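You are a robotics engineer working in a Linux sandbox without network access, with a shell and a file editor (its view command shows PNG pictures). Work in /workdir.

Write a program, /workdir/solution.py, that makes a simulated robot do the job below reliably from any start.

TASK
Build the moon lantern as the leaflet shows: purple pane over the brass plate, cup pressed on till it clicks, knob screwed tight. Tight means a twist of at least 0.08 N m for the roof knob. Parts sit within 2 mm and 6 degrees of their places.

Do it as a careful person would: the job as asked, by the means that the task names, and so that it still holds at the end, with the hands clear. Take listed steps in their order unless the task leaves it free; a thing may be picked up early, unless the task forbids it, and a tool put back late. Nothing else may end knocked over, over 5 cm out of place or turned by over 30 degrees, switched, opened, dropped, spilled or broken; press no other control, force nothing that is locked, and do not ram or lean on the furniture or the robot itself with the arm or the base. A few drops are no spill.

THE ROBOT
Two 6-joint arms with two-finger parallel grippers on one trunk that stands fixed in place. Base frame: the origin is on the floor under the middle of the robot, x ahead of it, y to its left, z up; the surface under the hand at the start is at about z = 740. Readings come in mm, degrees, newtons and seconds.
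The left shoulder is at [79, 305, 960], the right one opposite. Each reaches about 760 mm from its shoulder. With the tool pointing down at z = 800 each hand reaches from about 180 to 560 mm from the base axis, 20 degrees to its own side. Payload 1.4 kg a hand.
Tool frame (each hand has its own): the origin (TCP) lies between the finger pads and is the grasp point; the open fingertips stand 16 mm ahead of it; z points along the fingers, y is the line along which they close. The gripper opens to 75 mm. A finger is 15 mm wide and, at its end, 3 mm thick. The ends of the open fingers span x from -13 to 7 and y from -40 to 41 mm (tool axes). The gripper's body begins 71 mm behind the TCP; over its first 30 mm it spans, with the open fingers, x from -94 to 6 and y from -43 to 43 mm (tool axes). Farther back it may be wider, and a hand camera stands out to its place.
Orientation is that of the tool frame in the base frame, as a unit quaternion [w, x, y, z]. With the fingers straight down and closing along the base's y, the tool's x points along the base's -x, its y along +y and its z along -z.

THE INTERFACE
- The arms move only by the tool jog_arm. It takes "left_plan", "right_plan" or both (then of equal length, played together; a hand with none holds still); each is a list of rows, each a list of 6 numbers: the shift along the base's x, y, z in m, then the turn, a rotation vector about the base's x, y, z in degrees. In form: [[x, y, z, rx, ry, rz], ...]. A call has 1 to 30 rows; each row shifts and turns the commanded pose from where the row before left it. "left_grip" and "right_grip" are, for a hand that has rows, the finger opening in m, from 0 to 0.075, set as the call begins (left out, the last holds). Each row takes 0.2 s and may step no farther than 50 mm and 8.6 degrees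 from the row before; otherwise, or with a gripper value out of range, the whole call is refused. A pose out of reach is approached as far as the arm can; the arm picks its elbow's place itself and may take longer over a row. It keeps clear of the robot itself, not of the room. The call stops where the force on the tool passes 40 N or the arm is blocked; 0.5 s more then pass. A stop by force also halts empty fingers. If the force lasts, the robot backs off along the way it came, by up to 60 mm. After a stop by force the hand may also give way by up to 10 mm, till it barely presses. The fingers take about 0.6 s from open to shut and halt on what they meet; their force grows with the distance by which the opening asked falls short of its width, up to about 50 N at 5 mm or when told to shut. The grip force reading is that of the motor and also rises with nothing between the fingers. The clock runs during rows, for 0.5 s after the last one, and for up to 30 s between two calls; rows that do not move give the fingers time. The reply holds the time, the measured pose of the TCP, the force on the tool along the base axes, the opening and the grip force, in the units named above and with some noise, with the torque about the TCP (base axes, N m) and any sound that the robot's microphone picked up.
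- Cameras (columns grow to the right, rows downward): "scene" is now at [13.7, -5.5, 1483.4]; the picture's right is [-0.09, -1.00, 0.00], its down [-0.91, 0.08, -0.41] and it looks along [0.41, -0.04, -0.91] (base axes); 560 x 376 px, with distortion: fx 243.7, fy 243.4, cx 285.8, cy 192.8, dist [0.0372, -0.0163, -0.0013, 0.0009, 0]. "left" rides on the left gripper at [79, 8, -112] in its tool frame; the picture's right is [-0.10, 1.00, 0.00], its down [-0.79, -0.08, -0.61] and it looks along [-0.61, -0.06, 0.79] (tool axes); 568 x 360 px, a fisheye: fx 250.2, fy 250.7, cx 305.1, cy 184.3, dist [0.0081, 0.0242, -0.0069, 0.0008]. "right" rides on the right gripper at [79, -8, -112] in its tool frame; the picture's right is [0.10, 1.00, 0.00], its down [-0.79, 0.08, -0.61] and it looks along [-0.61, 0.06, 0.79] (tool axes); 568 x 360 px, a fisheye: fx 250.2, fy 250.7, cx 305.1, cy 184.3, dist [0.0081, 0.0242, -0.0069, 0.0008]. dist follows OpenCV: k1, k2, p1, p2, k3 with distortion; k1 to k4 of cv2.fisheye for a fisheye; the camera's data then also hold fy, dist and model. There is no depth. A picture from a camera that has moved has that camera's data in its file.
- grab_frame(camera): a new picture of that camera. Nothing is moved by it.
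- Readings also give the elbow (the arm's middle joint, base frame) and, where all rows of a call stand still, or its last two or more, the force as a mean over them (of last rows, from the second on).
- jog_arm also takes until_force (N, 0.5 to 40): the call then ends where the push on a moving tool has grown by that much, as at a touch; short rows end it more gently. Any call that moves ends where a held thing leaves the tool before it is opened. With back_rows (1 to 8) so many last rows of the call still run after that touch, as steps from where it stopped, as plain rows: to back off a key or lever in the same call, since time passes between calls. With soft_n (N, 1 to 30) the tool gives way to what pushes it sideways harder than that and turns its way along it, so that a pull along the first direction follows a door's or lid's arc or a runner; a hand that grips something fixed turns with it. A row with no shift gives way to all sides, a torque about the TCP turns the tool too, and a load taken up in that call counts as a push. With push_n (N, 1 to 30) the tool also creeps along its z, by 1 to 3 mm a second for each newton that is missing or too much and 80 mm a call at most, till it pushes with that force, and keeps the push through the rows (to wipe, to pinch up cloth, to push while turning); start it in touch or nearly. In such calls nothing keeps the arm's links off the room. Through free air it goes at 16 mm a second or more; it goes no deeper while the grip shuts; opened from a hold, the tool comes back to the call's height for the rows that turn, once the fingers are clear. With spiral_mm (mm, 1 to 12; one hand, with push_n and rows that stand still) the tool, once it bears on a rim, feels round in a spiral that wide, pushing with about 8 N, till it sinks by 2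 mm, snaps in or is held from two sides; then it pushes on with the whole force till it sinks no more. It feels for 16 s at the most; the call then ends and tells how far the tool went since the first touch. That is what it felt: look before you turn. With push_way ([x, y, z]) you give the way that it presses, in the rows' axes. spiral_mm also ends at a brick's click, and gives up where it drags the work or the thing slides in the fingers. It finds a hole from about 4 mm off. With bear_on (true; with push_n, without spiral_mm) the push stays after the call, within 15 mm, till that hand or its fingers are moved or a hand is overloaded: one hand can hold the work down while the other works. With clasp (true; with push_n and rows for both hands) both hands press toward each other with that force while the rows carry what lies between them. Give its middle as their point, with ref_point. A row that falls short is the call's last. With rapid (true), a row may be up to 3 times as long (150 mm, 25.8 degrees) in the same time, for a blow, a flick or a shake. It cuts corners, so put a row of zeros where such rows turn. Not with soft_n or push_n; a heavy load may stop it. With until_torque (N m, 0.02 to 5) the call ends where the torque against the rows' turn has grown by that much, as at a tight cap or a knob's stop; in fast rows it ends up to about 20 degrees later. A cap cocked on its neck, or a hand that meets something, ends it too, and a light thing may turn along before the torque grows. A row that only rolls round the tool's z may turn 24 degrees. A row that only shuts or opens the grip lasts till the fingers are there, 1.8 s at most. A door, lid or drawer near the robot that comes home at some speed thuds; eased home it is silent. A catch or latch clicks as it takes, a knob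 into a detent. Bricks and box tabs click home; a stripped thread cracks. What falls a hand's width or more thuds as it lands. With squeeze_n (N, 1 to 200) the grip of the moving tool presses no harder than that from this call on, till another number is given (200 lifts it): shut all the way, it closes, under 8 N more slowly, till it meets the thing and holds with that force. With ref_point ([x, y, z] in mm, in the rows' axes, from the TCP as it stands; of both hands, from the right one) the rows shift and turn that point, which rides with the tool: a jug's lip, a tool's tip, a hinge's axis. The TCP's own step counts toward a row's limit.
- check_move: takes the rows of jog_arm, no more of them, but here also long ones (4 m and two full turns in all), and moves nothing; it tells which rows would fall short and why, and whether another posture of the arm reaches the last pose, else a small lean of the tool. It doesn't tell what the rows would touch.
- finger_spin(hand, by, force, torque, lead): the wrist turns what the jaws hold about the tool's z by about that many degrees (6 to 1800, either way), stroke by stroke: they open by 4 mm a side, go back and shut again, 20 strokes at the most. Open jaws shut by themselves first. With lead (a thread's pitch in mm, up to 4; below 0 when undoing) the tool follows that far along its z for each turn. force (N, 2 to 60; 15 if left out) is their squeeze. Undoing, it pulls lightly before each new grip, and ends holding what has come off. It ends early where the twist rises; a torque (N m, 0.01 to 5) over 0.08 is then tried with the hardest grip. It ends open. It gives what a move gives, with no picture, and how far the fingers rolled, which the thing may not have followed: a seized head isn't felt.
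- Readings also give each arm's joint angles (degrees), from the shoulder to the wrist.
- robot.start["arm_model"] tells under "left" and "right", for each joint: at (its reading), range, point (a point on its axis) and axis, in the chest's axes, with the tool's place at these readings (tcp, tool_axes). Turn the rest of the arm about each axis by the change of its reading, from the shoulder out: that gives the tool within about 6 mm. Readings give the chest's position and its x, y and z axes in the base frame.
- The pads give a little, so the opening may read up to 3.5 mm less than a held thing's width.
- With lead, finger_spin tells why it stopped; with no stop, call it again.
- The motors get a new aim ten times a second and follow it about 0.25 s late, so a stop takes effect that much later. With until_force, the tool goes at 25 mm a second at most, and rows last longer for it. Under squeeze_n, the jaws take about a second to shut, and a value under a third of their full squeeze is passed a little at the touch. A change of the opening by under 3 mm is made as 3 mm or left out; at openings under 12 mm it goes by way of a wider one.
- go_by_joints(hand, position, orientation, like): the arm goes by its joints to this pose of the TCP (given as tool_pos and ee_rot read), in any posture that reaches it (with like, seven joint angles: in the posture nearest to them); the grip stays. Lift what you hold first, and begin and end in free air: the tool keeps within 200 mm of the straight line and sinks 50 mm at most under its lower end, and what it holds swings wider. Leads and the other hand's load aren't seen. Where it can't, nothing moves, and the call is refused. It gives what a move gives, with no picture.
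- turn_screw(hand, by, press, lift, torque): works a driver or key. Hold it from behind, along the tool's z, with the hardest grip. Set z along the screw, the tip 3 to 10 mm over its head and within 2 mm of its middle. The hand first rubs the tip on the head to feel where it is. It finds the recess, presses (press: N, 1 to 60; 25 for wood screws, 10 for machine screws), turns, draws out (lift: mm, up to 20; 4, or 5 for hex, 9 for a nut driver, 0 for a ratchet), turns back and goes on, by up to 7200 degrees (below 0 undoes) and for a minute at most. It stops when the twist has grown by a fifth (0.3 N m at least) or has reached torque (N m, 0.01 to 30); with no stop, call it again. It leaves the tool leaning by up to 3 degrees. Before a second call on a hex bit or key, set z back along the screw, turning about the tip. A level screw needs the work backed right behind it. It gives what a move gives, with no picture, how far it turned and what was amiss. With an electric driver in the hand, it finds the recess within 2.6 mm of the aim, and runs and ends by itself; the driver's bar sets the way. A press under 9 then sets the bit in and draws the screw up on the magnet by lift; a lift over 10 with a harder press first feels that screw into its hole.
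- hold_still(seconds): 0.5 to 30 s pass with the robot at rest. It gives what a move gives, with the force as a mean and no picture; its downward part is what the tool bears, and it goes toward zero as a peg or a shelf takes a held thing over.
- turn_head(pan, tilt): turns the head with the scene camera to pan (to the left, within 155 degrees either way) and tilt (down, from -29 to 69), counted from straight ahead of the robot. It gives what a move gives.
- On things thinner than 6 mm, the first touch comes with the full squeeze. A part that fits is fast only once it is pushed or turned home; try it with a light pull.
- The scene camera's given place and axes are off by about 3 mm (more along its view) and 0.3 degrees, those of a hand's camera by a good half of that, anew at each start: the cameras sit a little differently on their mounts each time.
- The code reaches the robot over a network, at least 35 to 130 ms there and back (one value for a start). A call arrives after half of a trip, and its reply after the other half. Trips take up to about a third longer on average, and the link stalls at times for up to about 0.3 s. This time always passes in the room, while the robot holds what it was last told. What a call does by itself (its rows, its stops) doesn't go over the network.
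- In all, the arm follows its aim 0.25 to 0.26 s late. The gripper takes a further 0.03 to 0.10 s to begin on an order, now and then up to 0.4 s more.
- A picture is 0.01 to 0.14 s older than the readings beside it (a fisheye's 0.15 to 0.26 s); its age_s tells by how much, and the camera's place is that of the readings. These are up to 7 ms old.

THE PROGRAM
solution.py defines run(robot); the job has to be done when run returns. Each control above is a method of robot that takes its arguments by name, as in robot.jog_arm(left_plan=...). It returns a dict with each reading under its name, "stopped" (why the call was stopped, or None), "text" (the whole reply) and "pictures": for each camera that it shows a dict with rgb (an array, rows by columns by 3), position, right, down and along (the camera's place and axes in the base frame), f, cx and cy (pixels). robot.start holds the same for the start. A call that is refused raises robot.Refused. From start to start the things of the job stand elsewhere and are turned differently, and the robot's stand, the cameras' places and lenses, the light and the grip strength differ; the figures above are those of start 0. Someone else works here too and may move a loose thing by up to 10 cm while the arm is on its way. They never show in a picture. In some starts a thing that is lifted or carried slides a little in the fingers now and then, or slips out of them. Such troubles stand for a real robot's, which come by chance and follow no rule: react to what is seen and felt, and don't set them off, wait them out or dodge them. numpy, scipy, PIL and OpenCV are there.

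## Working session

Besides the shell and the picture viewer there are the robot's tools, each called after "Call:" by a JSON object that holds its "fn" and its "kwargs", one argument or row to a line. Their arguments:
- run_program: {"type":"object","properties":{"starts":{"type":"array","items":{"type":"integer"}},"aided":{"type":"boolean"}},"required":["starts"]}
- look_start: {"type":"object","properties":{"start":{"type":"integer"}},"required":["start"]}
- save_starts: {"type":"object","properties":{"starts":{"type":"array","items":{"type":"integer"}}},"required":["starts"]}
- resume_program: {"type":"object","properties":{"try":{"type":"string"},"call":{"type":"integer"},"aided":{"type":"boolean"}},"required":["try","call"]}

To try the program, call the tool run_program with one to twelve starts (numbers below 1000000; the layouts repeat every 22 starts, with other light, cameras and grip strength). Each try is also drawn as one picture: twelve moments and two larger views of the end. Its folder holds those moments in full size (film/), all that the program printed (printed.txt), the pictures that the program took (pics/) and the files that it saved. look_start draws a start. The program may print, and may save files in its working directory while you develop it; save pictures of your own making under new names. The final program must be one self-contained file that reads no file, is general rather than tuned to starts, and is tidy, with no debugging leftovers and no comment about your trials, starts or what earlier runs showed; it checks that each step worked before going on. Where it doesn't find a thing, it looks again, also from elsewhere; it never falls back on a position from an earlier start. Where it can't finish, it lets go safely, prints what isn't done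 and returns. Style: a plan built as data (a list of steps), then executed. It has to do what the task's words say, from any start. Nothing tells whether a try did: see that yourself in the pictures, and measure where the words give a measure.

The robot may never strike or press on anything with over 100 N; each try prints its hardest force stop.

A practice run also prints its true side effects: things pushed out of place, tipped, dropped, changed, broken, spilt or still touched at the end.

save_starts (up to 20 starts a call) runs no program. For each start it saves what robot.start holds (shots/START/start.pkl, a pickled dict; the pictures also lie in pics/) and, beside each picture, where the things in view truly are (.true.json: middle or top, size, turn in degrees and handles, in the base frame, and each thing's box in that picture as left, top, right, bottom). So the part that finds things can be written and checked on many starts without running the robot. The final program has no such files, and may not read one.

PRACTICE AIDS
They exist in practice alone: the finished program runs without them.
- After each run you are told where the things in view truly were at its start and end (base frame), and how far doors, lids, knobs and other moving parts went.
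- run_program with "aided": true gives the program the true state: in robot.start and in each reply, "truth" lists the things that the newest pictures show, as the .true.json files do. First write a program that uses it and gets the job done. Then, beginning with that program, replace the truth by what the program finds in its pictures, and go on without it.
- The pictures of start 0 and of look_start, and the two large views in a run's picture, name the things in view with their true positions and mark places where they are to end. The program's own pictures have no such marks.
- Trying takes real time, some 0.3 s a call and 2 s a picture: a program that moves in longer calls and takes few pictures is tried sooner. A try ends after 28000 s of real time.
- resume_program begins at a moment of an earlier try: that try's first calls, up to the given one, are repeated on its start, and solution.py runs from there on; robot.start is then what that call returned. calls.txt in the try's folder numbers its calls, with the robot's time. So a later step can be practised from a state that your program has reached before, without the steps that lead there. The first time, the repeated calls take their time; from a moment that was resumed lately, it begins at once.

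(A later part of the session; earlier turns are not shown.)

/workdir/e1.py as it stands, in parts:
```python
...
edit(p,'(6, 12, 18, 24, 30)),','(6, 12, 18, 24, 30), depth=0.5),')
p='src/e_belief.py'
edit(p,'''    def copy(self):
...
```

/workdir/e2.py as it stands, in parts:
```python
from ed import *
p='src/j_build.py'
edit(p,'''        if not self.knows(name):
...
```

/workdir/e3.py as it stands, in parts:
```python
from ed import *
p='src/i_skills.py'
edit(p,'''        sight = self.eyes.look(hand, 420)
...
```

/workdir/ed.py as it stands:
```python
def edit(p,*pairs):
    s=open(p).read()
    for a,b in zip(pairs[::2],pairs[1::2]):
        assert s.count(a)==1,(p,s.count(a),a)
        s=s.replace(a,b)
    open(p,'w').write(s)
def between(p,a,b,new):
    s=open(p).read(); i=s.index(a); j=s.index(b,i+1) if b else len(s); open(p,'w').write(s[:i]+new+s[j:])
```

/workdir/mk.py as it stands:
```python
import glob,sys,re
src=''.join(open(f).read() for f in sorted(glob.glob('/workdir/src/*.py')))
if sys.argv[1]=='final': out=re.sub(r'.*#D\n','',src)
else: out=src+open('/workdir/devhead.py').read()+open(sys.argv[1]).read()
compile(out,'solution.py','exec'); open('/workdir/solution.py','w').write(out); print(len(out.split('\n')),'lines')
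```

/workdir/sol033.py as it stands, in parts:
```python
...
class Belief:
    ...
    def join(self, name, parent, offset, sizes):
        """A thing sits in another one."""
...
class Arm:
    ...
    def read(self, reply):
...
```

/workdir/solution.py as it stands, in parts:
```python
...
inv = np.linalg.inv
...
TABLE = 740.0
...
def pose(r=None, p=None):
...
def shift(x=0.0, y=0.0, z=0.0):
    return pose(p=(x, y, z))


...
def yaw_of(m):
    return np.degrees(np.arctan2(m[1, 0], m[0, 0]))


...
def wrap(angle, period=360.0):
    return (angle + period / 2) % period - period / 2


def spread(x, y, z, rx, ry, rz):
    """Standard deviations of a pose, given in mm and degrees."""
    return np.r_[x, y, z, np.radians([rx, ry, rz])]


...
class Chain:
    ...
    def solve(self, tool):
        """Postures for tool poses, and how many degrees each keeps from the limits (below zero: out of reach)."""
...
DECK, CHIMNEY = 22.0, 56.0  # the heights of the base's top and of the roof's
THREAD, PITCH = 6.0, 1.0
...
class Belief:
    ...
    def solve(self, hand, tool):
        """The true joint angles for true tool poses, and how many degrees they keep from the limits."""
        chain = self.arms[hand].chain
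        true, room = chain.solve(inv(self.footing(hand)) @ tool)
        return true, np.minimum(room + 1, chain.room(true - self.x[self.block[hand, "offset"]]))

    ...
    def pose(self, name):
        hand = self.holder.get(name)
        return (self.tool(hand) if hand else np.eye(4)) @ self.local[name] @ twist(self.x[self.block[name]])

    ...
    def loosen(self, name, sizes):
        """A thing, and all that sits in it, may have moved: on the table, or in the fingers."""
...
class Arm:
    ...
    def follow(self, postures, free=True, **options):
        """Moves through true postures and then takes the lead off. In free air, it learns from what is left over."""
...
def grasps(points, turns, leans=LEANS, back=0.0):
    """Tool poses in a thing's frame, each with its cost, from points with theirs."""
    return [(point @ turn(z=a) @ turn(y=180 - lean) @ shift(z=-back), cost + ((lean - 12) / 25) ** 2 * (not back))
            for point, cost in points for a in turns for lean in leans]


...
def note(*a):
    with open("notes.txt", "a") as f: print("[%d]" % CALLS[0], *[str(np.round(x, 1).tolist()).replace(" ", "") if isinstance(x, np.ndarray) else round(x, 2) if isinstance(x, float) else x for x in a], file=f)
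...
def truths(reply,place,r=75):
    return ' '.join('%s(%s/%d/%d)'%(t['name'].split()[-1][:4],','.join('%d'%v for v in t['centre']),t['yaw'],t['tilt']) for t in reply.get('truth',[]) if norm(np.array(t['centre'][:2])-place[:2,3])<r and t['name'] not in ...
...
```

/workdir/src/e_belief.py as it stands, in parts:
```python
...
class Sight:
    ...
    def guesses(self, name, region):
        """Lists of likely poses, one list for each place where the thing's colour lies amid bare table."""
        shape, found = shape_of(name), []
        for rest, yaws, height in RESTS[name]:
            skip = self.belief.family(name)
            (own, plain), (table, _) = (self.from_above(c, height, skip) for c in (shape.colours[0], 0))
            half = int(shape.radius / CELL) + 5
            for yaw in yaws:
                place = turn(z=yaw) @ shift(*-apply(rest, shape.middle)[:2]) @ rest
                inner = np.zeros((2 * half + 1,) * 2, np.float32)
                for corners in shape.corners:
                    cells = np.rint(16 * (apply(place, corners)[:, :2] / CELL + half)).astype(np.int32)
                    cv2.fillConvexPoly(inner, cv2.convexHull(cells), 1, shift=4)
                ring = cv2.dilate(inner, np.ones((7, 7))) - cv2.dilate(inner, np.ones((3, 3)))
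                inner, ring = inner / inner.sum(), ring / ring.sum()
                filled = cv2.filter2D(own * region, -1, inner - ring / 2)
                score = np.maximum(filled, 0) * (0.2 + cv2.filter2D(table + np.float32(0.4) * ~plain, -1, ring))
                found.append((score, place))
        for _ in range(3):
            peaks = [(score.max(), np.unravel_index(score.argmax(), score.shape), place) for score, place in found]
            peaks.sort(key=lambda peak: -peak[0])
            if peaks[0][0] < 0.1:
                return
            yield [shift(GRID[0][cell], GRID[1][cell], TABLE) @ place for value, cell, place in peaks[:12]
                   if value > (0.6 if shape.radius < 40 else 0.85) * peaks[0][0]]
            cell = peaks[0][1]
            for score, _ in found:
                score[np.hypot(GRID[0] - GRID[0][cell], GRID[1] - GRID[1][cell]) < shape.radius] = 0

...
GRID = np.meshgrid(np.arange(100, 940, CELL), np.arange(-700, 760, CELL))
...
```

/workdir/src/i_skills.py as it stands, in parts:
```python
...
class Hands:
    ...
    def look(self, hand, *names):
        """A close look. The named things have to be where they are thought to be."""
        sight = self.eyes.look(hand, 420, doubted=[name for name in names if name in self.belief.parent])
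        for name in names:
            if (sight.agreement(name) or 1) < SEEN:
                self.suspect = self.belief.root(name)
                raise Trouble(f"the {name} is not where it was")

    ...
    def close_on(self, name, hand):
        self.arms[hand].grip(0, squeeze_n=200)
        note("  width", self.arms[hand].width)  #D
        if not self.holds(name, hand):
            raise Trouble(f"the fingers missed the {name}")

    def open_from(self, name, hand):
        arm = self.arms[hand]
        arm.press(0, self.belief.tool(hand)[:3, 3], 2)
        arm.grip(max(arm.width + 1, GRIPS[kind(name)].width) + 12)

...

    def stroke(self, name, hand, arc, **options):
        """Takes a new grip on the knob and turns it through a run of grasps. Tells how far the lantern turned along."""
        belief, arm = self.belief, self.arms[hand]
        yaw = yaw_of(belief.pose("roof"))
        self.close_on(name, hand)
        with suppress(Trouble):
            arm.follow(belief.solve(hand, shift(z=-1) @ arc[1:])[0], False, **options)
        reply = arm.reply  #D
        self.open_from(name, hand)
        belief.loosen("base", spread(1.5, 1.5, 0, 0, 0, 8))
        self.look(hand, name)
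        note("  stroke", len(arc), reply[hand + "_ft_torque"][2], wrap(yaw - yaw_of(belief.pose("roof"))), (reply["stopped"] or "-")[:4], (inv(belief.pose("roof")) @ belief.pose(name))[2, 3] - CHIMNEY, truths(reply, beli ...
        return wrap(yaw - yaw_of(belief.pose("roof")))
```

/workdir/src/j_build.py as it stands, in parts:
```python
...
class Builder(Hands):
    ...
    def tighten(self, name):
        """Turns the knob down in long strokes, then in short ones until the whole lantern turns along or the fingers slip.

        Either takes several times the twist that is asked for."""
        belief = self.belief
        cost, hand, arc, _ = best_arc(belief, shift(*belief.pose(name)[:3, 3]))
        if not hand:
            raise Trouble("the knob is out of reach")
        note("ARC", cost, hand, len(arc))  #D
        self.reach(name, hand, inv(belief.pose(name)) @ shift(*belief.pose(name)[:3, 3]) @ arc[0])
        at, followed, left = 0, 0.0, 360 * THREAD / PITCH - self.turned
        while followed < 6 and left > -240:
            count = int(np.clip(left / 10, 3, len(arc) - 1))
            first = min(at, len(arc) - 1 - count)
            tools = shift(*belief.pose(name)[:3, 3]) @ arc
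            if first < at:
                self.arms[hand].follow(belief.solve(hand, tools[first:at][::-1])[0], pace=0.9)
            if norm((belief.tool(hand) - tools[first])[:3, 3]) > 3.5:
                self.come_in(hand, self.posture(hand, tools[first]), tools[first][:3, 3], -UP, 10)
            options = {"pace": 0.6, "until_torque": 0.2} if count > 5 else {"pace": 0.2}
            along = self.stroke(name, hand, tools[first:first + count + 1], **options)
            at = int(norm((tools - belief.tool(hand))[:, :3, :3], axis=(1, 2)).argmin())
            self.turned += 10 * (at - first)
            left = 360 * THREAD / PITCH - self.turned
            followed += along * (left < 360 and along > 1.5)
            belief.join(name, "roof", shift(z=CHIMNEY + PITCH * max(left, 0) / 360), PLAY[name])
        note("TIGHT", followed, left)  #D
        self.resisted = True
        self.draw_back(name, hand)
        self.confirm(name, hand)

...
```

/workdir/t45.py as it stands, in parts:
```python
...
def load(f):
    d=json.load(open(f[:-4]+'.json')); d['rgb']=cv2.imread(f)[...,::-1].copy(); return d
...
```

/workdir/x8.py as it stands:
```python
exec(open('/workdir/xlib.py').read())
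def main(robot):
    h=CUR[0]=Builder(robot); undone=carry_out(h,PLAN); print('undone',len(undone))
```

```bash
cd /workdir && cat > e4.py <<'E'
from ed import *
p='src/e_belief.py'
edit(p,'''            yield [shift(GRID[0][cell], GRID[1][cell], TABLE) @ place for value, cell, place in peaks[:12]
                   if value > (0.6 if shape.radius < 40 else 0.85) * peaks[0][0]]
''','''            yield [shift(GRID[0][cell], GRID[1][cell], TABLE) @ place @ shift(y=aside) for value, cell, place in peaks[:12]
                   if value > (0.6 if shape.radius < 40 else 0.85) * peaks[0][0]
                   for aside in ((0, -100, 100) if name == "leaflet" else (0,))]  # a pale wall blurs the leaflet's ends
''')
E
python e4.py; time python t45.py; python mk.py x8.py && cp solution.py sol034.py
```

```text
22:662,-171,16/0.87 23:693,17,2/0.92 24:657,-74,5/0.92 25:717,77,0/0.75 26:739,-78,5/0.91 27:759,174,4/0.93 28:755,112,-7/0.80 29:812,55,-5/0.90 30:755,58,-1/0.94 31:735,67,1/0.92 32:716,12,-3/0.92 33:771,50,12/0.92 36:691,16,3/0.81 37:720,24,1/0.92 38:812,-67,-12/0.94 41:735,-55,9/0.87 42:668,68,-2/0.89 49:751,174,3/0.85 51:813,65,-5/0.91 52:759,63,-1/0.93 53:739,65,1/0.92 56:846,-106,11/0.91 57:720,74,4/0.92 49:753,175,3/0.89 52:759,63,-1/0.94 55:778,45,12/0.87 56:848,-106,11/0.92 58:685,13,3/0.94 60:816,-59,-12/0.93
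2476 lines
real	1m10.784s
user	1m8.877s
sys	0m1.627s
```

Call:
{"fn": "run_program", "kwargs": {
  "starts": [44,45,46,47,48,50,54,61,62,65],
  "aided": true
}}

```text
start 44: the program ran to its end; ended at 1376 s after 536 calls; force stops 0; side effects: none; picture: runs/034_start44/film.png
truly, at the start (base frame, mm): lantern base middle [391.0, -50.0, 754.0], turned 65.0 degrees; battery candle middle [309.0, 343.0, 771.0], turned -12.0 degrees; grooved post middle [444.0, 329.0, 809.0], turned -91.0 degrees; grooved post middle [444.0, 269.0, 809.0], turned -1.0 degrees; grooved post middle [443.0, 209.0, 809.0], turned -91.0 degrees; grooved post middle [442.0, 149.0, 809.0], turned -1.0 degrees; lantern pane middle [384.0, -394.0, 797.0], turned -105.0 degrees; lantern pane middle [276.0, -365.0, 797.0], turned -105.0 degrees; lantern pane middle [438.0, -409.0, 797.0], turned -105.0 degrees; lantern pane middle [330.0, -380.0, 797.0], turned -105.0 degrees; lantern crown middle [277.0, 168.0, 746.0], turned -95.0 degrees; lantern roof middle [402.0, -220.0, 773.0], turned -86.0 degrees; candle cup middle [250.0, -261.0, 750.0], turned 2.0 degrees; roof knob middle [428.0, 72.0, 754.0], turned 83.0 degrees; pane holder middle [359.0, -388.0, 752.0], turned -105.0 degrees; post holder middle [443.0, 239.0, 750.0], turned -91.0 degrees
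truly, at the end (base frame, mm): lantern base middle [292.0, -58.0, 754.0], turned 3.0 degrees; grooved post middle [245.0, -15.0, 811.0], turned -87.0 degrees; grooved post middle [335.0, -11.0, 811.0], turned -177.0 degrees; grooved post middle [249.0, -105.0, 811.0], turned 3.0 degrees; lantern pane middle [291.0, -13.0, 811.0], turned 2.0 degrees; lantern pane middle [247.0, -59.0, 811.0], turned 92.0 degrees; lantern crown middle [292.0, -58.0, 868.0], turned 2.0 degrees; lantern roof middle [292.0, -58.0, 899.0], turned -88.0 degrees; roof knob middle [292.0, -58.0, 940.0], turned 96.0 degrees; pane holder middle [359.0, -388.0, 752.0], turned -105.0 degrees
Trying to set the candle in: the candle is not where it was.
undone 0

start 45: the program ran to its end; ended at 1273 s after 534 calls; force stops 0; side effects: none; picture: runs/034_start45/film.png
truly, at the start (base frame, mm): lantern base middle [458.0, -39.0, 754.0], turned -173.0 degrees; battery candle middle [303.0, 327.0, 771.0], turned 126.0 degrees; grooved post middle [459.0, 320.0, 809.0], turned -67.0 degrees; grooved post middle [482.0, 264.0, 809.0], turned 23.0 degrees; grooved post middle [506.0, 209.0, 809.0], turned -67.0 degrees; grooved post middle [529.0, 154.0, 809.0], turned 23.0 degrees; lantern pane middle [407.0, -357.0, 797.0], turned -100.0 degrees; lantern pane middle [296.0, -337.0, 797.0], turned -100.0 degrees; lantern pane middle [462.0, -367.0, 797.0], turned -100.0 degrees; lantern pane middle [352.0, -347.0, 797.0], turned -100.0 degrees; lantern crown middle [332.0, 173.0, 746.0], turned -97.0 degrees; lantern roof middle [395.0, -195.0, 773.0], turned 83.0 degrees; candle cup middle [318.0, -54.0, 750.0], turned 15.0 degrees; roof knob middle [400.0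, 403.0, 754.0], turned -4.0 degrees; pane holder middle [381.0, -353.0, 752.0], turned -100.0 degrees; post holder middle [494.0, 237.0, 750.0], turned -67.0 degrees
truly, at the end (base frame, mm): lantern base middle [327.0, -17.0, 754.0], turned 178.0 degrees; grooved post middle [373.0, 26.0, 811.0], turned 178.0 degrees; grooved post middle [280.0, -60.0, 811.0], turned -2.0 degrees; grooved post middle [283.0, 30.0, 811.0], turned -92.0 degrees; lantern pane middle [328.0, 28.0, 811.0], turned 177.0 degrees; lantern pane middle [281.0, -14.0, 811.0], turned -93.0 degrees; lantern crown middle [326.0, -17.0, 868.0], turned 177.0 degrees; lantern roof middle [326.0, -17.0, 899.0], turned 87.0 degrees; roof knob middle [326.0, -17.0, 940.0], turned 117.0 degrees; pane holder middle [381.0, -353.0, 752.0], turned -100.0 degrees
undone 0

start 46: the program ran to its end; ended at 1254 s after 522 calls; force stops 0; side effects: none; picture: runs/034_start46/film.png
truly, at the start (base frame, mm): lantern base middle [347.0, -39.0, 754.0], turned 171.0 degrees; battery candle middle [272.0, 364.0, 771.0], turned 82.0 degrees; grooved post middle [358.0, 305.0, 809.0], turned -90.0 degrees; grooved post middle [358.0, 245.0, 809.0], turned 0.0 degrees; grooved post middle [358.0, 185.0, 809.0], turned -90.0 degrees; grooved post middle [358.0, 125.0, 809.0], turned 0.0 degrees; lantern pane middle [420.0, -378.0, 797.0], turned -88.0 degrees; lantern pane middle [308.0, -382.0, 797.0], turned -88.0 degrees; lantern pane middle [476.0, -376.0, 797.0], turned -88.0 degrees; lantern pane middle [364.0, -380.0, 797.0], turned -88.0 degrees; lantern crown middle [223.0, 154.0, 746.0], turned -111.0 degrees; lantern roof middle [246.0, -227.0, 773.0], turned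 -32.0 degrees; candle cup middle [423.0, -218.0, 750.0], turned -39.0 degrees; roof knob middle [341.0, 389.0, 754.0], turned -4.0 degrees; pane holder middle [394.0, -379.0, 752.0], turned -88.0 degrees; post holder middle [358.0, 215.0, 750.0], turned -90.0 degrees
truly, at the end (base frame, mm): lantern base middle [347.0, -37.0, 754.0], turned 161.0 degrees; grooved post middle [404.0, -9.0, 811.0], turned 162.0 degrees; grooved post middle [319.0, 20.0, 811.0], turned -109.0 degrees; grooved post middle [290.0, -65.0, 811.0], turned -18.0 degrees; lantern pane middle [362.0, 5.0, 811.0], turned -19.0 degrees; lantern pane middle [305.0, -23.0, 811.0], turned 71.0 degrees; lantern crown middle [347.0, -37.0, 868.0], turned -19.0 degrees; lantern roof middle [347.0, -37.0, 899.0], turned 70.0 degrees; roof knob middle [347.0, -37.0, 940.0], turned 114.0 degrees; pane holder middle [395.0, -379.0, 752.0], turned -88.0 degrees
Trying to set the candle in: the candle is not where it was.
undone 0

start 47: the program ran to its end; ended at 1428 s after 599 calls; force stops 0; side effects: none; picture: runs/034_start47/film.png
truly, at the start (base frame, mm): lantern base middle [540.0, 86.0, 754.0], turned 179.0 degrees; battery candle middle [567.0, 241.0, 771.0], turned -177.0 degrees; grooved post middle [467.0, 409.0, 809.0], turned -91.0 degrees; grooved post middle [465.0, 349.0, 809.0], turned -1.0 degrees; grooved post middle [464.0, 289.0, 809.0], turned -91.0 degrees; grooved post middle [463.0, 229.0, 809.0], turned -1.0 degrees; lantern pane middle [431.0, -274.0, 797.0], turned -88.0 degrees; lantern pane middle [319.0, -277.0, 797.0], turned -88.0 degrees; lantern pane middle [487.0, -272.0, 797.0], turned -88.0 degrees; lantern pane middle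 [375.0, -275.0, 797.0], turned -88.0 degrees; lantern crown middle [350.0, 185.0, 746.0], turned -94.0 degrees; lantern roof middle [481.0, -99.0, 773.0], turned 78.0 degrees; candle cup middle [319.0, 13.0, 750.0], turned 9.0 degrees; roof knob middle [306.0, 418.0, 754.0], turned -100.0 degrees; pane holder middle [405.0, -274.0, 752.0], turned -88.0 degrees; post holder middle [465.0, 319.0, 750.0], turned -91.0 degrees
truly, at the end (base frame, mm): lantern base middle [317.0, -65.0, 754.0], turned 171.0 degrees; grooved post middle [280.0, -13.0, 811.0], turned -99.0 degrees; grooved post middle [369.0, -28.0, 811.0], turned 171.0 degrees; grooved post middle [265.0, -102.0, 811.0], turned -9.0 degrees; lantern pane middle [325.0, -21.0, 811.0], turned 170.0 degrees; lantern pane middle [273.0, -57.0, 811.0], turned -100.0 degrees; lantern crown middle [317.0, -65.0, 868.0], turned -100.0 degrees; lantern roof middle [317.0, -65.0, 899.0], turned -11.0 degrees; roof knob middle [317.0, -65.0, 940.0], turned 106.0 degrees
Trying to put the knob on: the knob is not where it was.
undone 0

start 48: the program ran to its end; ended at 1350 s after 558 calls; force stops 0; side effects: none; picture: runs/034_start48/film.png
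truly, at the start (base frame, mm): lantern base middle [438.0, -22.0, 754.0], turned 171.0 degrees; battery candle middle [456.0, 436.0, 771.0], turned -174.0 degrees; grooved post middle [561.0, 261.0, 809.0], turned -90.0 degrees; grooved post middle [561.0, 201.0, 809.0], turned 0.0 degrees; grooved post middle [561.0, 141.0, 809.0], turned -90.0 degrees; grooved post middle [561.0, 81.0, 809.0], turned 0.0 degrees; lantern pane middle [528.0, -384.0, 797.0], turned -65.0 degrees; lantern pane middle [427.0, -431.0, 797.0], turned -65.0 degrees; lantern pane middle [579.0, -361.0, 797.0], turned -65.0 degrees; lantern pane middle [478.0, -408.0, 797.0], turned -65.0 degrees; lantern crown middle [399.0, 214.0, 746.0], turned -172.0 degrees; lantern roof middle [357.0, -221.0, 773.0], turned 101.0 degrees; candle cup middle [558.0, -97.0, 750.0], turned -15.0 degrees; roof knob middle [395.0, 367.0, 754.0], turned -95.0 degrees; pane holder middle [505.0, -395.0, 752.0], turned -65.0 degrees; post holder middle [561.0, 171.0, 750.0], turned -90.0 degrees
truly, at the end (base frame, mm): lantern base middle [373.0, -13.0, 754.0], turned 142.0 degrees; grooved post middle [365.0, 50.0, 811.0], turned -128.0 degrees; grooved post middle [380.0, -76.0, 811.0], turned 52.0 degrees; grooved post middle [436.0, -5.0, 811.0], turned 142.0 degrees; grooved post middle [310.0, -21.0, 811.0], turned -38.0 degrees; lantern pane middle [401.0, 22.0, 811.0], turned -38.0 degrees; lantern pane middle [338.0, 15.0, 811.0], turned 51.0 degrees; lantern pane middle [345.0, -48.0, 811.0], turned -39.0 degrees; lantern crown middle [373.0, -13.0, 868.0], turned 141.0 degrees; lantern roof middle [373.0, -13.0, 899.0], turned 141.0 degrees; roof knob middle [373.0, -13.0, 940.0], turned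 111.0 degrees
undone 0

start 50: the program ran to its end; ended at 1555 s after 611 calls; force stops 0; side effects: none; picture: runs/034_start50/film.png
truly, at the start (base frame, mm): lantern base middle [486.0, 122.0, 754.0], turned 61.0 degrees; battery candle middle [359.0, 499.0, 771.0], turned 10.0 degrees; grooved post middle [550.0, 503.0, 809.0], turned -87.0 degrees; grooved post middle [553.0, 443.0, 809.0], turned 3.0 degrees; grooved post middle [556.0, 383.0, 809.0], turned -87.0 degrees; grooved post middle [560.0, 323.0, 809.0], turned 3.0 degrees; lantern pane middle [466.0, -198.0, 797.0], turned -70.0 degrees; lantern pane middle [361.0, -236.0, 797.0], turned -70.0 degrees; lantern pane middle [519.0, -179.0, 797.0], turned -70.0 degrees; lantern pane middle [413.0, -217.0, 797.0], turned -70.0 degrees; lantern crown middle [372.0, 373.0, 746.0], turned 24.0 degrees; lantern roof middle [312.0, 149.0, 773.0], turned -164.0 degrees; candle cup middle [316.0, -36.0, 750.0], turned 4.0 degrees; roof knob middle [332.0, 588.0, 754.0], turned 5.0 degrees; pane holder middle [442.0, -207.0, 752.0], turned -70.0 degrees; post holder middle [555.0, 413.0, 750.0], turned -87.0 degrees
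truly, at the end (base frame, mm): lantern base middle [363.0, -23.0, 754.0], turned 6.0 degrees; grooved post middle [323.0, -72.0, 811.0], turned 6.0 degrees; grooved post middle [403.0, 27.0, 811.0], turned -174.0 degrees; grooved post middle [314.0, 17.0, 811.0], turned -84.0 degrees; lantern pane middle [359.0, 22.0, 811.0], turned 6.0 degrees; lantern pane middle [318.0, -27.0, 811.0], turned 96.0 degrees; lantern crown middle [363.0, -23.0, 868.0], turned -84.0 degrees; lantern roof middle [363.0, -23.0, 899.0], turned -175.0 degrees; roof knob middle [363.0, -23.0, 940.0], turned 124.0 degrees
undone 0

start 54: the program ran to its end; ended at 1300 s after 510 calls; force stops 0; side effects: none; picture: runs/034_start54/film.png
truly, at the start (base frame, mm): lantern base middle [349.0, -140.0, 754.0], turned -164.0 degrees; battery candle middle [493.0, 359.0, 771.0], turned 178.0 degrees; grooved post middle [527.0, 246.0, 809.0], turned -112.0 degrees; grooved post middle [505.0, 191.0, 809.0], turned -22.0 degrees; grooved post middle [483.0, 135.0, 809.0], turned -112.0 degrees; grooved post middle [460.0, 79.0, 809.0], turned -22.0 degrees; lantern pane middle [461.0, -454.0, 797.0], turned -108.0 degrees; lantern pane middle [355.0, -419.0, 797.0], turned -108.0 degrees; lantern pane middle [515.0, -471.0, 797.0], turned -108.0 degrees; lantern pane middle [408.0, -436.0, 797.0], turned -108.0 degrees; lantern crown middle [323.0, 77.0, 746.0], turned -95.0 degrees; lantern roof middle [543.0, -221.0, 773.0], turned -13.0 degrees; candle cup middle [323.0, -306.0, 750.0], turned 56.0 degrees; roof knob middle [317.0, 284.0, 754.0], turned -6.0 degrees; pane holder middle [437.0, -446.0, 752.0], turned -108.0 degrees; post holder middle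 [494.0, 163.0, 750.0], turned -112.0 degrees
truly, at the end (base frame, mm): lantern base middle [344.0, -143.0, 754.0], turned -173.0 degrees; grooved post middle [384.0, -93.0, 811.0], turned -174.0 degrees; grooved post middle [294.0, -103.0, 811.0], turned -83.0 degrees; grooved post middle [304.0, -192.0, 811.0], turned 7.0 degrees; lantern pane middle [339.0, -98.0, 811.0], turned 6.0 degrees; lantern pane middle [299.0, -147.0, 811.0], turned 96.0 degrees; lantern crown middle [344.0, -143.0, 868.0], turned -84.0 degrees; lantern roof middle [344.0, -143.0, 899.0], turned 5.0 degrees; roof knob middle [344.0, -143.0, 940.0], turned 112.0 degrees; pane holder middle [437.0, -446.0, 752.0], turned -108.0 degrees
undone 0

start 61: the program ran to its end; ended at 1457 s after 598 calls; force stops 0; side effects: none; picture: runs/034_start61/film.png
truly, at the start (base frame, mm): lantern base middle [490.0, 0.0, 754.0], turned -90.0 degrees; battery candle middle [499.0, 400.0, 771.0], turned -122.0 degrees; grooved post middle [526.0, 299.0, 809.0], turned -90.0 degrees; grooved post middle [526.0, 239.0, 809.0], turned 0.0 degrees; grooved post middle [526.0, 179.0, 809.0], turned -90.0 degrees; grooved post middle [526.0, 119.0, 809.0], turned 0.0 degrees; lantern pane middle [500.0, -311.0, 797.0], turned -90.0 degrees; lantern pane middle [388.0, -310.0, 797.0], turned -90.0 degrees; lantern pane middle [556.0, -311.0, 797.0], turned -90.0 degrees; lantern pane middle [444.0, -311.0, 797.0], turned -90.0 degrees; lantern crown middle [385.0, 195.0, 746.0], turned 30.0 degrees; lantern roof middle [471.0, -164.0, 773.0], turned -139.0 degrees; candle cup middle [356.0, 26.0, 750.0], turned 75.0 degrees; pane holder middle [474.0, -311.0, 752.0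], turned -90.0 degrees; post holder middle [526.0, 209.0, 750.0], turned -90.0 degrees
truly, at the end (base frame, mm): lantern base middle [372.0, -6.0, 754.0], turned -116.0 degrees; grooved post middle [351.0, 55.0, 811.0], turned -116.0 degrees; grooved post middle [312.0, -26.0, 811.0], turned -26.0 degrees; grooved post middle [432.0, 15.0, 811.0], turned 154.0 degrees; grooved post middle [393.0, -66.0, 811.0], turned 65.0 degrees; lantern pane middle [332.0, 14.0, 811.0], turned 64.0 degrees; lantern pane middle [352.0, -46.0, 811.0], turned -26.0 degrees; lantern pane middle [392.0, 35.0, 811.0], turned -26.0 degrees; lantern crown middle [372.0, -6.0, 868.0], turned -26.0 degrees; lantern roof middle [372.0, -6.0, 899.0], turned 153.0 degrees; roof knob middle [372.0, -6.0, 940.0], turned 123.0 degrees
undone 0

start 62: the program ran to its end; ended at 1435 s after 559 calls; force stops 0; side effects: none; picture: runs/034_start62/film.png
truly, at the start (base frame, mm): lantern base middle [583.0, 1.0, 754.0], turned 5.0 degrees; battery candle middle [404.0, 475.0, 771.0], turned 32.0 degrees; grooved post middle [408.0, 294.0, 809.0], turned -107.0 degrees; grooved post middle [390.0, 236.0, 809.0], turned -17.0 degrees; grooved post middle [373.0, 179.0, 809.0], turned -107.0 degrees; grooved post middle [356.0, 121.0, 809.0], turned -17.0 degrees; lantern pane middle [499.0, -345.0, 797.0], turned -67.0 degrees; lantern pane middle [395.0, -388.0, 797.0], turned -67.0 degrees; lantern pane middle [550.0, -323.0, 797.0], turned -67.0 degrees; lantern pane middle [447.0, -366.0, 797.0], turned -67.0 degrees; lantern crown middle [586.0, 213.0, 746.0], turned 72.0 degrees; lantern roof middle [498.0, -159.0, 773.0], turned -89.0 degrees;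 candle cup middle [391.0, 2.0, 750.0], turned 102.0 degrees; roof knob middle [527.0, 383.0, 754.0], turned -8.0 degrees; pane holder middle [475.0, -355.0, 752.0], turned -67.0 degrees; post holder middle [382.0, 207.0, 750.0], turned -107.0 degrees
truly, at the end (base frame, mm): lantern base middle [372.0, -11.0, 754.0], turned -1.0 degrees; grooved post middle [328.0, 36.0, 811.0], turned -91.0 degrees; grooved post middle [418.0, 33.0, 811.0], turned 179.0 degrees; grooved post middle [326.0, -54.0, 811.0], turned -1.0 degrees; lantern pane middle [371.0, -55.0, 811.0], turned -2.0 degrees; lantern pane middle [373.0, 34.0, 811.0], turned -2.0 degrees; lantern pane middle [327.0, -9.0, 811.0], turned 88.0 degrees; lantern crown middle [372.0, -11.0, 868.0], turned -2.0 degrees; lantern roof middle [372.0, -11.0, 899.0], turned -92.0 degrees; roof knob middle [372.0, -11.0, 940.0], turned 147.0 degrees
undone 0

start 65: the program ran to its end; ended at 1297 s after 546 calls; force stops 0; side effects: none; picture: runs/034_start65/film.png
truly, at the start (base frame, mm): lantern base middle [528.0, -73.0, 754.0], turned -9.0 degrees; battery candle middle [372.0, 195.0, 771.0], turned 55.0 degrees; grooved post middle [536.0, 298.0, 809.0], turned -113.0 degrees; grooved post middle [512.0, 242.0, 809.0], turned -23.0 degrees; grooved post middle [489.0, 187.0, 809.0], turned -113.0 degrees; grooved post middle [465.0, 132.0, 809.0], turned -23.0 degrees; lantern pane middle [440.0, -385.0, 797.0], turned -70.0 degrees; lantern pane middle [334.0, -423.0, 797.0], turned -70.0 degrees; lantern pane middle [492.0, -366.0, 797.0], turned -70.0 degrees; lantern pane middle [387.0, -404.0, 797.0], turned -70.0 degrees; lantern crown middle [338.0, 72.0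, 746.0], turned 96.0 degrees; lantern roof middle [372.0, -194.0, 773.0], turned -172.0 degrees; candle cup middle [241.0, -74.0, 750.0], turned -163.0 degrees; roof knob middle [430.0, 393.0, 754.0], turned -100.0 degrees; pane holder middle [415.0, -394.0, 752.0], turned -70.0 degrees; post holder middle [501.0, 215.0, 750.0], turned -113.0 degrees
truly, at the end (base frame, mm): lantern base middle [328.0, -14.0, 754.0], turned -11.0 degrees; grooved post middle [292.0, 39.0, 811.0], turned -101.0 degrees; grooved post middle [381.0, 22.0, 811.0], turned 169.0 degrees; grooved post middle [275.0, -50.0, 811.0], turned -11.0 degrees; lantern pane middle [337.0, 30.0, 811.0], turned -11.0 degrees; lantern pane middle [284.0, -5.0, 811.0], turned 79.0 degrees; lantern crown middle [328.0, -14.0, 868.0], turned 79.0 degrees; lantern roof middle [328.0, -14.0, 899.0], turned 168.0 degrees; roof knob middle [328.0, -14.0, 940.0], turned 109.0 degrees; pane holder middle [415.0, -394.0, 752.0], turned -70.0 degrees
undone 0
```

```bash
cd /workdir && cat > audit.py <<'E'
import pickle,glob,sys,re,numpy as np
def rel(t,b):
    a=np.radians(b['yaw']); d=np.array(t['centre'][:2])-b['centre'][:2]; return np.array([d[0]*np.cos(a)+d[1]*np.sin(a),-d[0]*np.sin(a)+d[1]*np.cos(a)])
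for d in sorted(glob.glob('runs/%s*'%sys.argv[1])):
    L=pickle.load(open(d+'/log.pkl','rb')); N=open(d+'/notes.txt').read(); o=[]
    def last(name,count=1,zok=lambda z:True):
        for c,n,k,r in L[::-1]:
            T=r.get('truth',[]); b=[t for t in T if t['name']=='lantern base']; P=[t for t in T if t['name']==name]
            if b and len(P)==count: return c,b[0],P
    if 'truth' in L[-1][3]:
        c,b,P=last('lantern pane',4); o.append('panes@%d '%c+' '.join('%d,%d,%d'%(*np.round(rel(t,b)),t['centre'][2]-811) for t in P))
        c,b,P=last('grooved post',4); o.append('posts %s'%max(round(abs((np.degrees(np.arctan2(*-rel(t,b)[::-1]))-45-(t['yaw']-b['yaw'])+180)%360-180)) for t in P))
        for n in('candle cup','battery candle'): c,b,P=last(n); o.append('%d,%d,%d'%(*np.round(rel(P[0],b)),P[0]['centre'][2]))
    st=re.findall(r'stroke (\d+) (\S+) (\S+)',N)
    print(d[-2:],*o,'snap',N.count('snap'),'T',[float(s[1]) for s in st[-2:]],[round(float(s[2])) for s in st[-3:]],len(st),'B',N.count('BLOCKED'),'S',N.count('SAG'),'R',N.count('RELAY'),'N',N.count('NUDGE'),'miss',max(map(float,re.findall(r'travel .* (\S+)\n',N))),'cpu',re.findall(r'cpu (\d+)',N)[-1])
E
python audit.py 034; python audit.py 033; grep -h -A4 "TROUBLE" runs/034*/notes.txt | grep "LOCATED\|RECOVER" | cut -c1-200
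```

```text
44 panes@536 0,-45,0 45,0,0 1,45,0 -45,1,0 posts 0 0,0,772 0,1,802 snap 1 T [0.09, 0.39] [0, 0, 17] 12 B 0 S 0 R 1 N 0 miss 10.0 cpu 92
45 panes@534 1,-45,0 46,-1,0 1,45,0 -44,0,0 posts 1 0,0,772 0,-1,802 snap 1 T [0.11, 0.38] [0, 0, 10] 16 B 0 S 3 R 0 N 0 miss 10.0 cpu 87
46 panes@522 -1,-45,0 44,0,0 -1,45,0 -46,0,0 posts 1 0,0,772 0,0,802 snap 1 T [0.04, 0.48] [0, 0, 10] 16 B 0 S 2 R 1 N 0 miss 10.0 cpu 85
47 panes@385 0,-45,0 45,0,0 0,45,0 -45,-1,0 posts 1 0,0,772 0,-1,802 snap 1 T [0.11, 0.42] [0, 0, 9] 25 B 0 S 0 R 0 N 0 miss 10.0 cpu 92
48 panes@558 -1,-45,0 45,-1,0 1,45,0 -45,1,0 posts 1 0,0,772 0,0,802 snap 1 T [0.38, 0.37] [0, 3, 6] 18 B 0 S 2 R 0 N 0 miss 10.0 cpu 83
50 panes@611 0,-45,0 45,0,0 1,45,0 -45,1,0 posts 0 0,0,772 0,1,802 snap 1 T [0.17, 0.35] [0, 0, 9] 17 B 4 S 1 R 0 N 0 miss 10.0 cpu 83
54 panes@510 -1,-45,0 45,-2,0 0,44,0 -45,1,0 posts 1 0,0,772 0,-1,802 snap 1 T [0.05, 0.42] [0, 0, 10] 12 B 0 S 0 R 0 N 0 miss 10.0 cpu 80
61 panes@598 0,-45,0 45,0,0 0,44,0 -46,0,0 posts 1 0,0,772 -1,0,802 snap 1 T [0.43, 0.43] [0, 0, 23] 19 B 1 S 0 R 1 N 0 miss 10.0 cpu 97
62 panes@559 0,-44,0 45,0,0 0,45,0 -45,1,0 posts 1 0,0,772 0,1,802 snap 1 T [0.21, 0.34] [1, -1, 7] 18 B 0 S 2 R 0 N 0 miss 10.0 cpu 87
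65 panes@546 0,-45,0 45,0,0 0,45,0 -45,0,0 posts 0 0,0,772 0,0,802 snap 1 T [0.06, 0.36] [0, 0, 16] 16 B 0 S 0 R 1 N 0 miss 10.0 cpu 89
49 panes@420 0,-45,0 45,0,0 -177,263,-14 -73,220,-14 posts 1 0,0,772 0,0,802 snap 1 T [] [] 0 B 8 S 1 R 1 N 2 miss 10.0 cpu 95
52 panes@603 -1,-45,0 44,0,0 0,45,0 -45,1,0 posts 1 0,0,772 -1,1,802 snap 1 T [0.09, 0.31] [0, 0, 12] 18 B 1 S 4 R 2 N 0 miss 10.0 cpu 96
55 panes@575 0,-45,0 46,1,0 0,46,0 -45,1,0 posts 1 0,0,772 0,0,802 snap 1 T [0.15, 0.38] [0, 0, 12] 19 B 2 S 1 R 0 N 0 miss 10.0 cpu 90
56 panes@683 0,-45,0 45,0,0 1,44,0 -45,0,0 posts 1 0,0,772 0,0,802 snap 1 T [0.37, 0.35] [0, 5, 8] 26 B 5 S 1 R 1 N 1 miss 10.0 cpu 106
58 panes@545 0,-45,0 45,0,0 0,44,0 -45,-1,0 posts 1 0,0,772 0,0,802 snap 1 T [0.07, 0.36] [0, 0, 7] 13 B 1 S 3 R 0 N 0 miss 10.0 cpu 95
60 panes@609 1,-46,0 45,-1,0 1,45,0 -45,0,0 posts 1 0,0,772 0,0,802 snap 1 T [0.12, 0.36] [0, 0, 13] 17 B 1 S 0 R 2 N 1 miss 10.0 cpu 100
[91] RECOVER {'pane rack': 0.88, 'post rack': 0.91, 'roof': 0.94, 'base': 0.86, 'crown': 0.96, 'candle': 0.12, 'knob': 0.94} candle
[93] LOCATED candle scene [364.0,410.7,771.0]
[43] RECOVER {'pane rack': 0.9, 'post rack': 0.91, 'roof': 0.97, 'base': 0.86, 'crown': 0.97, 'candle': 0.14, 'knob': 0.96} candle
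[45] LOCATED candle scene [251.9,418.5,771.0]
[386] RECOVER {'pane rack': 0.82, 'post rack': 0.85, 'base': 0.79, 'knob': 0.08} knob
[388] LOCATED knob scene [290.6,348.8,754.0]
```

```bash
cd /workdir && cat > e5.py <<'E'
from ed import *
p='src/i_skills.py'
between(p,"    def stroke(",None,'''    def stroke(self, name, hand, arc, **options):
        """Takes a new grip on the knob and turns it through a run of grasps.

        Tells how far the lantern turned along, and the twist at the end."""
        belief, arm = self.belief, self.arms[hand]
        yaw = yaw_of(belief.pose("roof"))
        self.close_on(name, hand)
        with suppress(Trouble):
            arm.follow(belief.solve(hand, shift(z=-1) @ arc[1:])[0], False, **options)
        torque = arm.reply[hand + "_ft_torque"][2]
        reply = arm.reply  #D
        self.open_from(name, hand)
        belief.loosen("base", spread(1.5, 1.5, 0, 0, 0, 8))
        self.look(hand, name)
        note("  stroke", len(arc), torque, wrap(yaw - yaw_of(belief.pose("roof"))), (reply["stopped"] or "-")[:4], (inv(belief.pose("roof")) @ belief.pose(name))[2, 3] - CHIMNEY, truths(reply, belief.pose(name), 20))  #D
        return wrap(yaw - yaw_of(belief.pose("roof"))), torque
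''')
p='src/j_build.py'
edit(p,'''        """Turns the knob down in long strokes, then in short ones until the whole lantern turns along or the fingers slip.

        Either takes several times the twist that is asked for."""''','''        """Turns the knob down in long strokes, then in short ones until the whole lantern turns along.

        That takes several times the twist that is asked for. If the fingers slip first, the twist itself has to be high."""''',
'''        at, followed, left = 0, 0.0, 360 * THREAD / PITCH - self.turned
        while followed < 6 and left > -240:
''','''        at, followed, torque, left = 0, 0.0, 0.0, 360 * THREAD / PITCH - self.turned
        last = min(left, 0) - 240
        while followed < 6 and left > last:
''','along = self.stroke(','along, torque = self.stroke(',
'self.turned += 10 * (at - first)','self.turned += 10 * max(at - first, 1)',
'self.resisted = True\n','self.resisted = followed >= 6 or torque > 0.25\n')
E
python e5.py; python mk.py x8.py && cp solution.py sol035.py
```

```text
2480 lines
```

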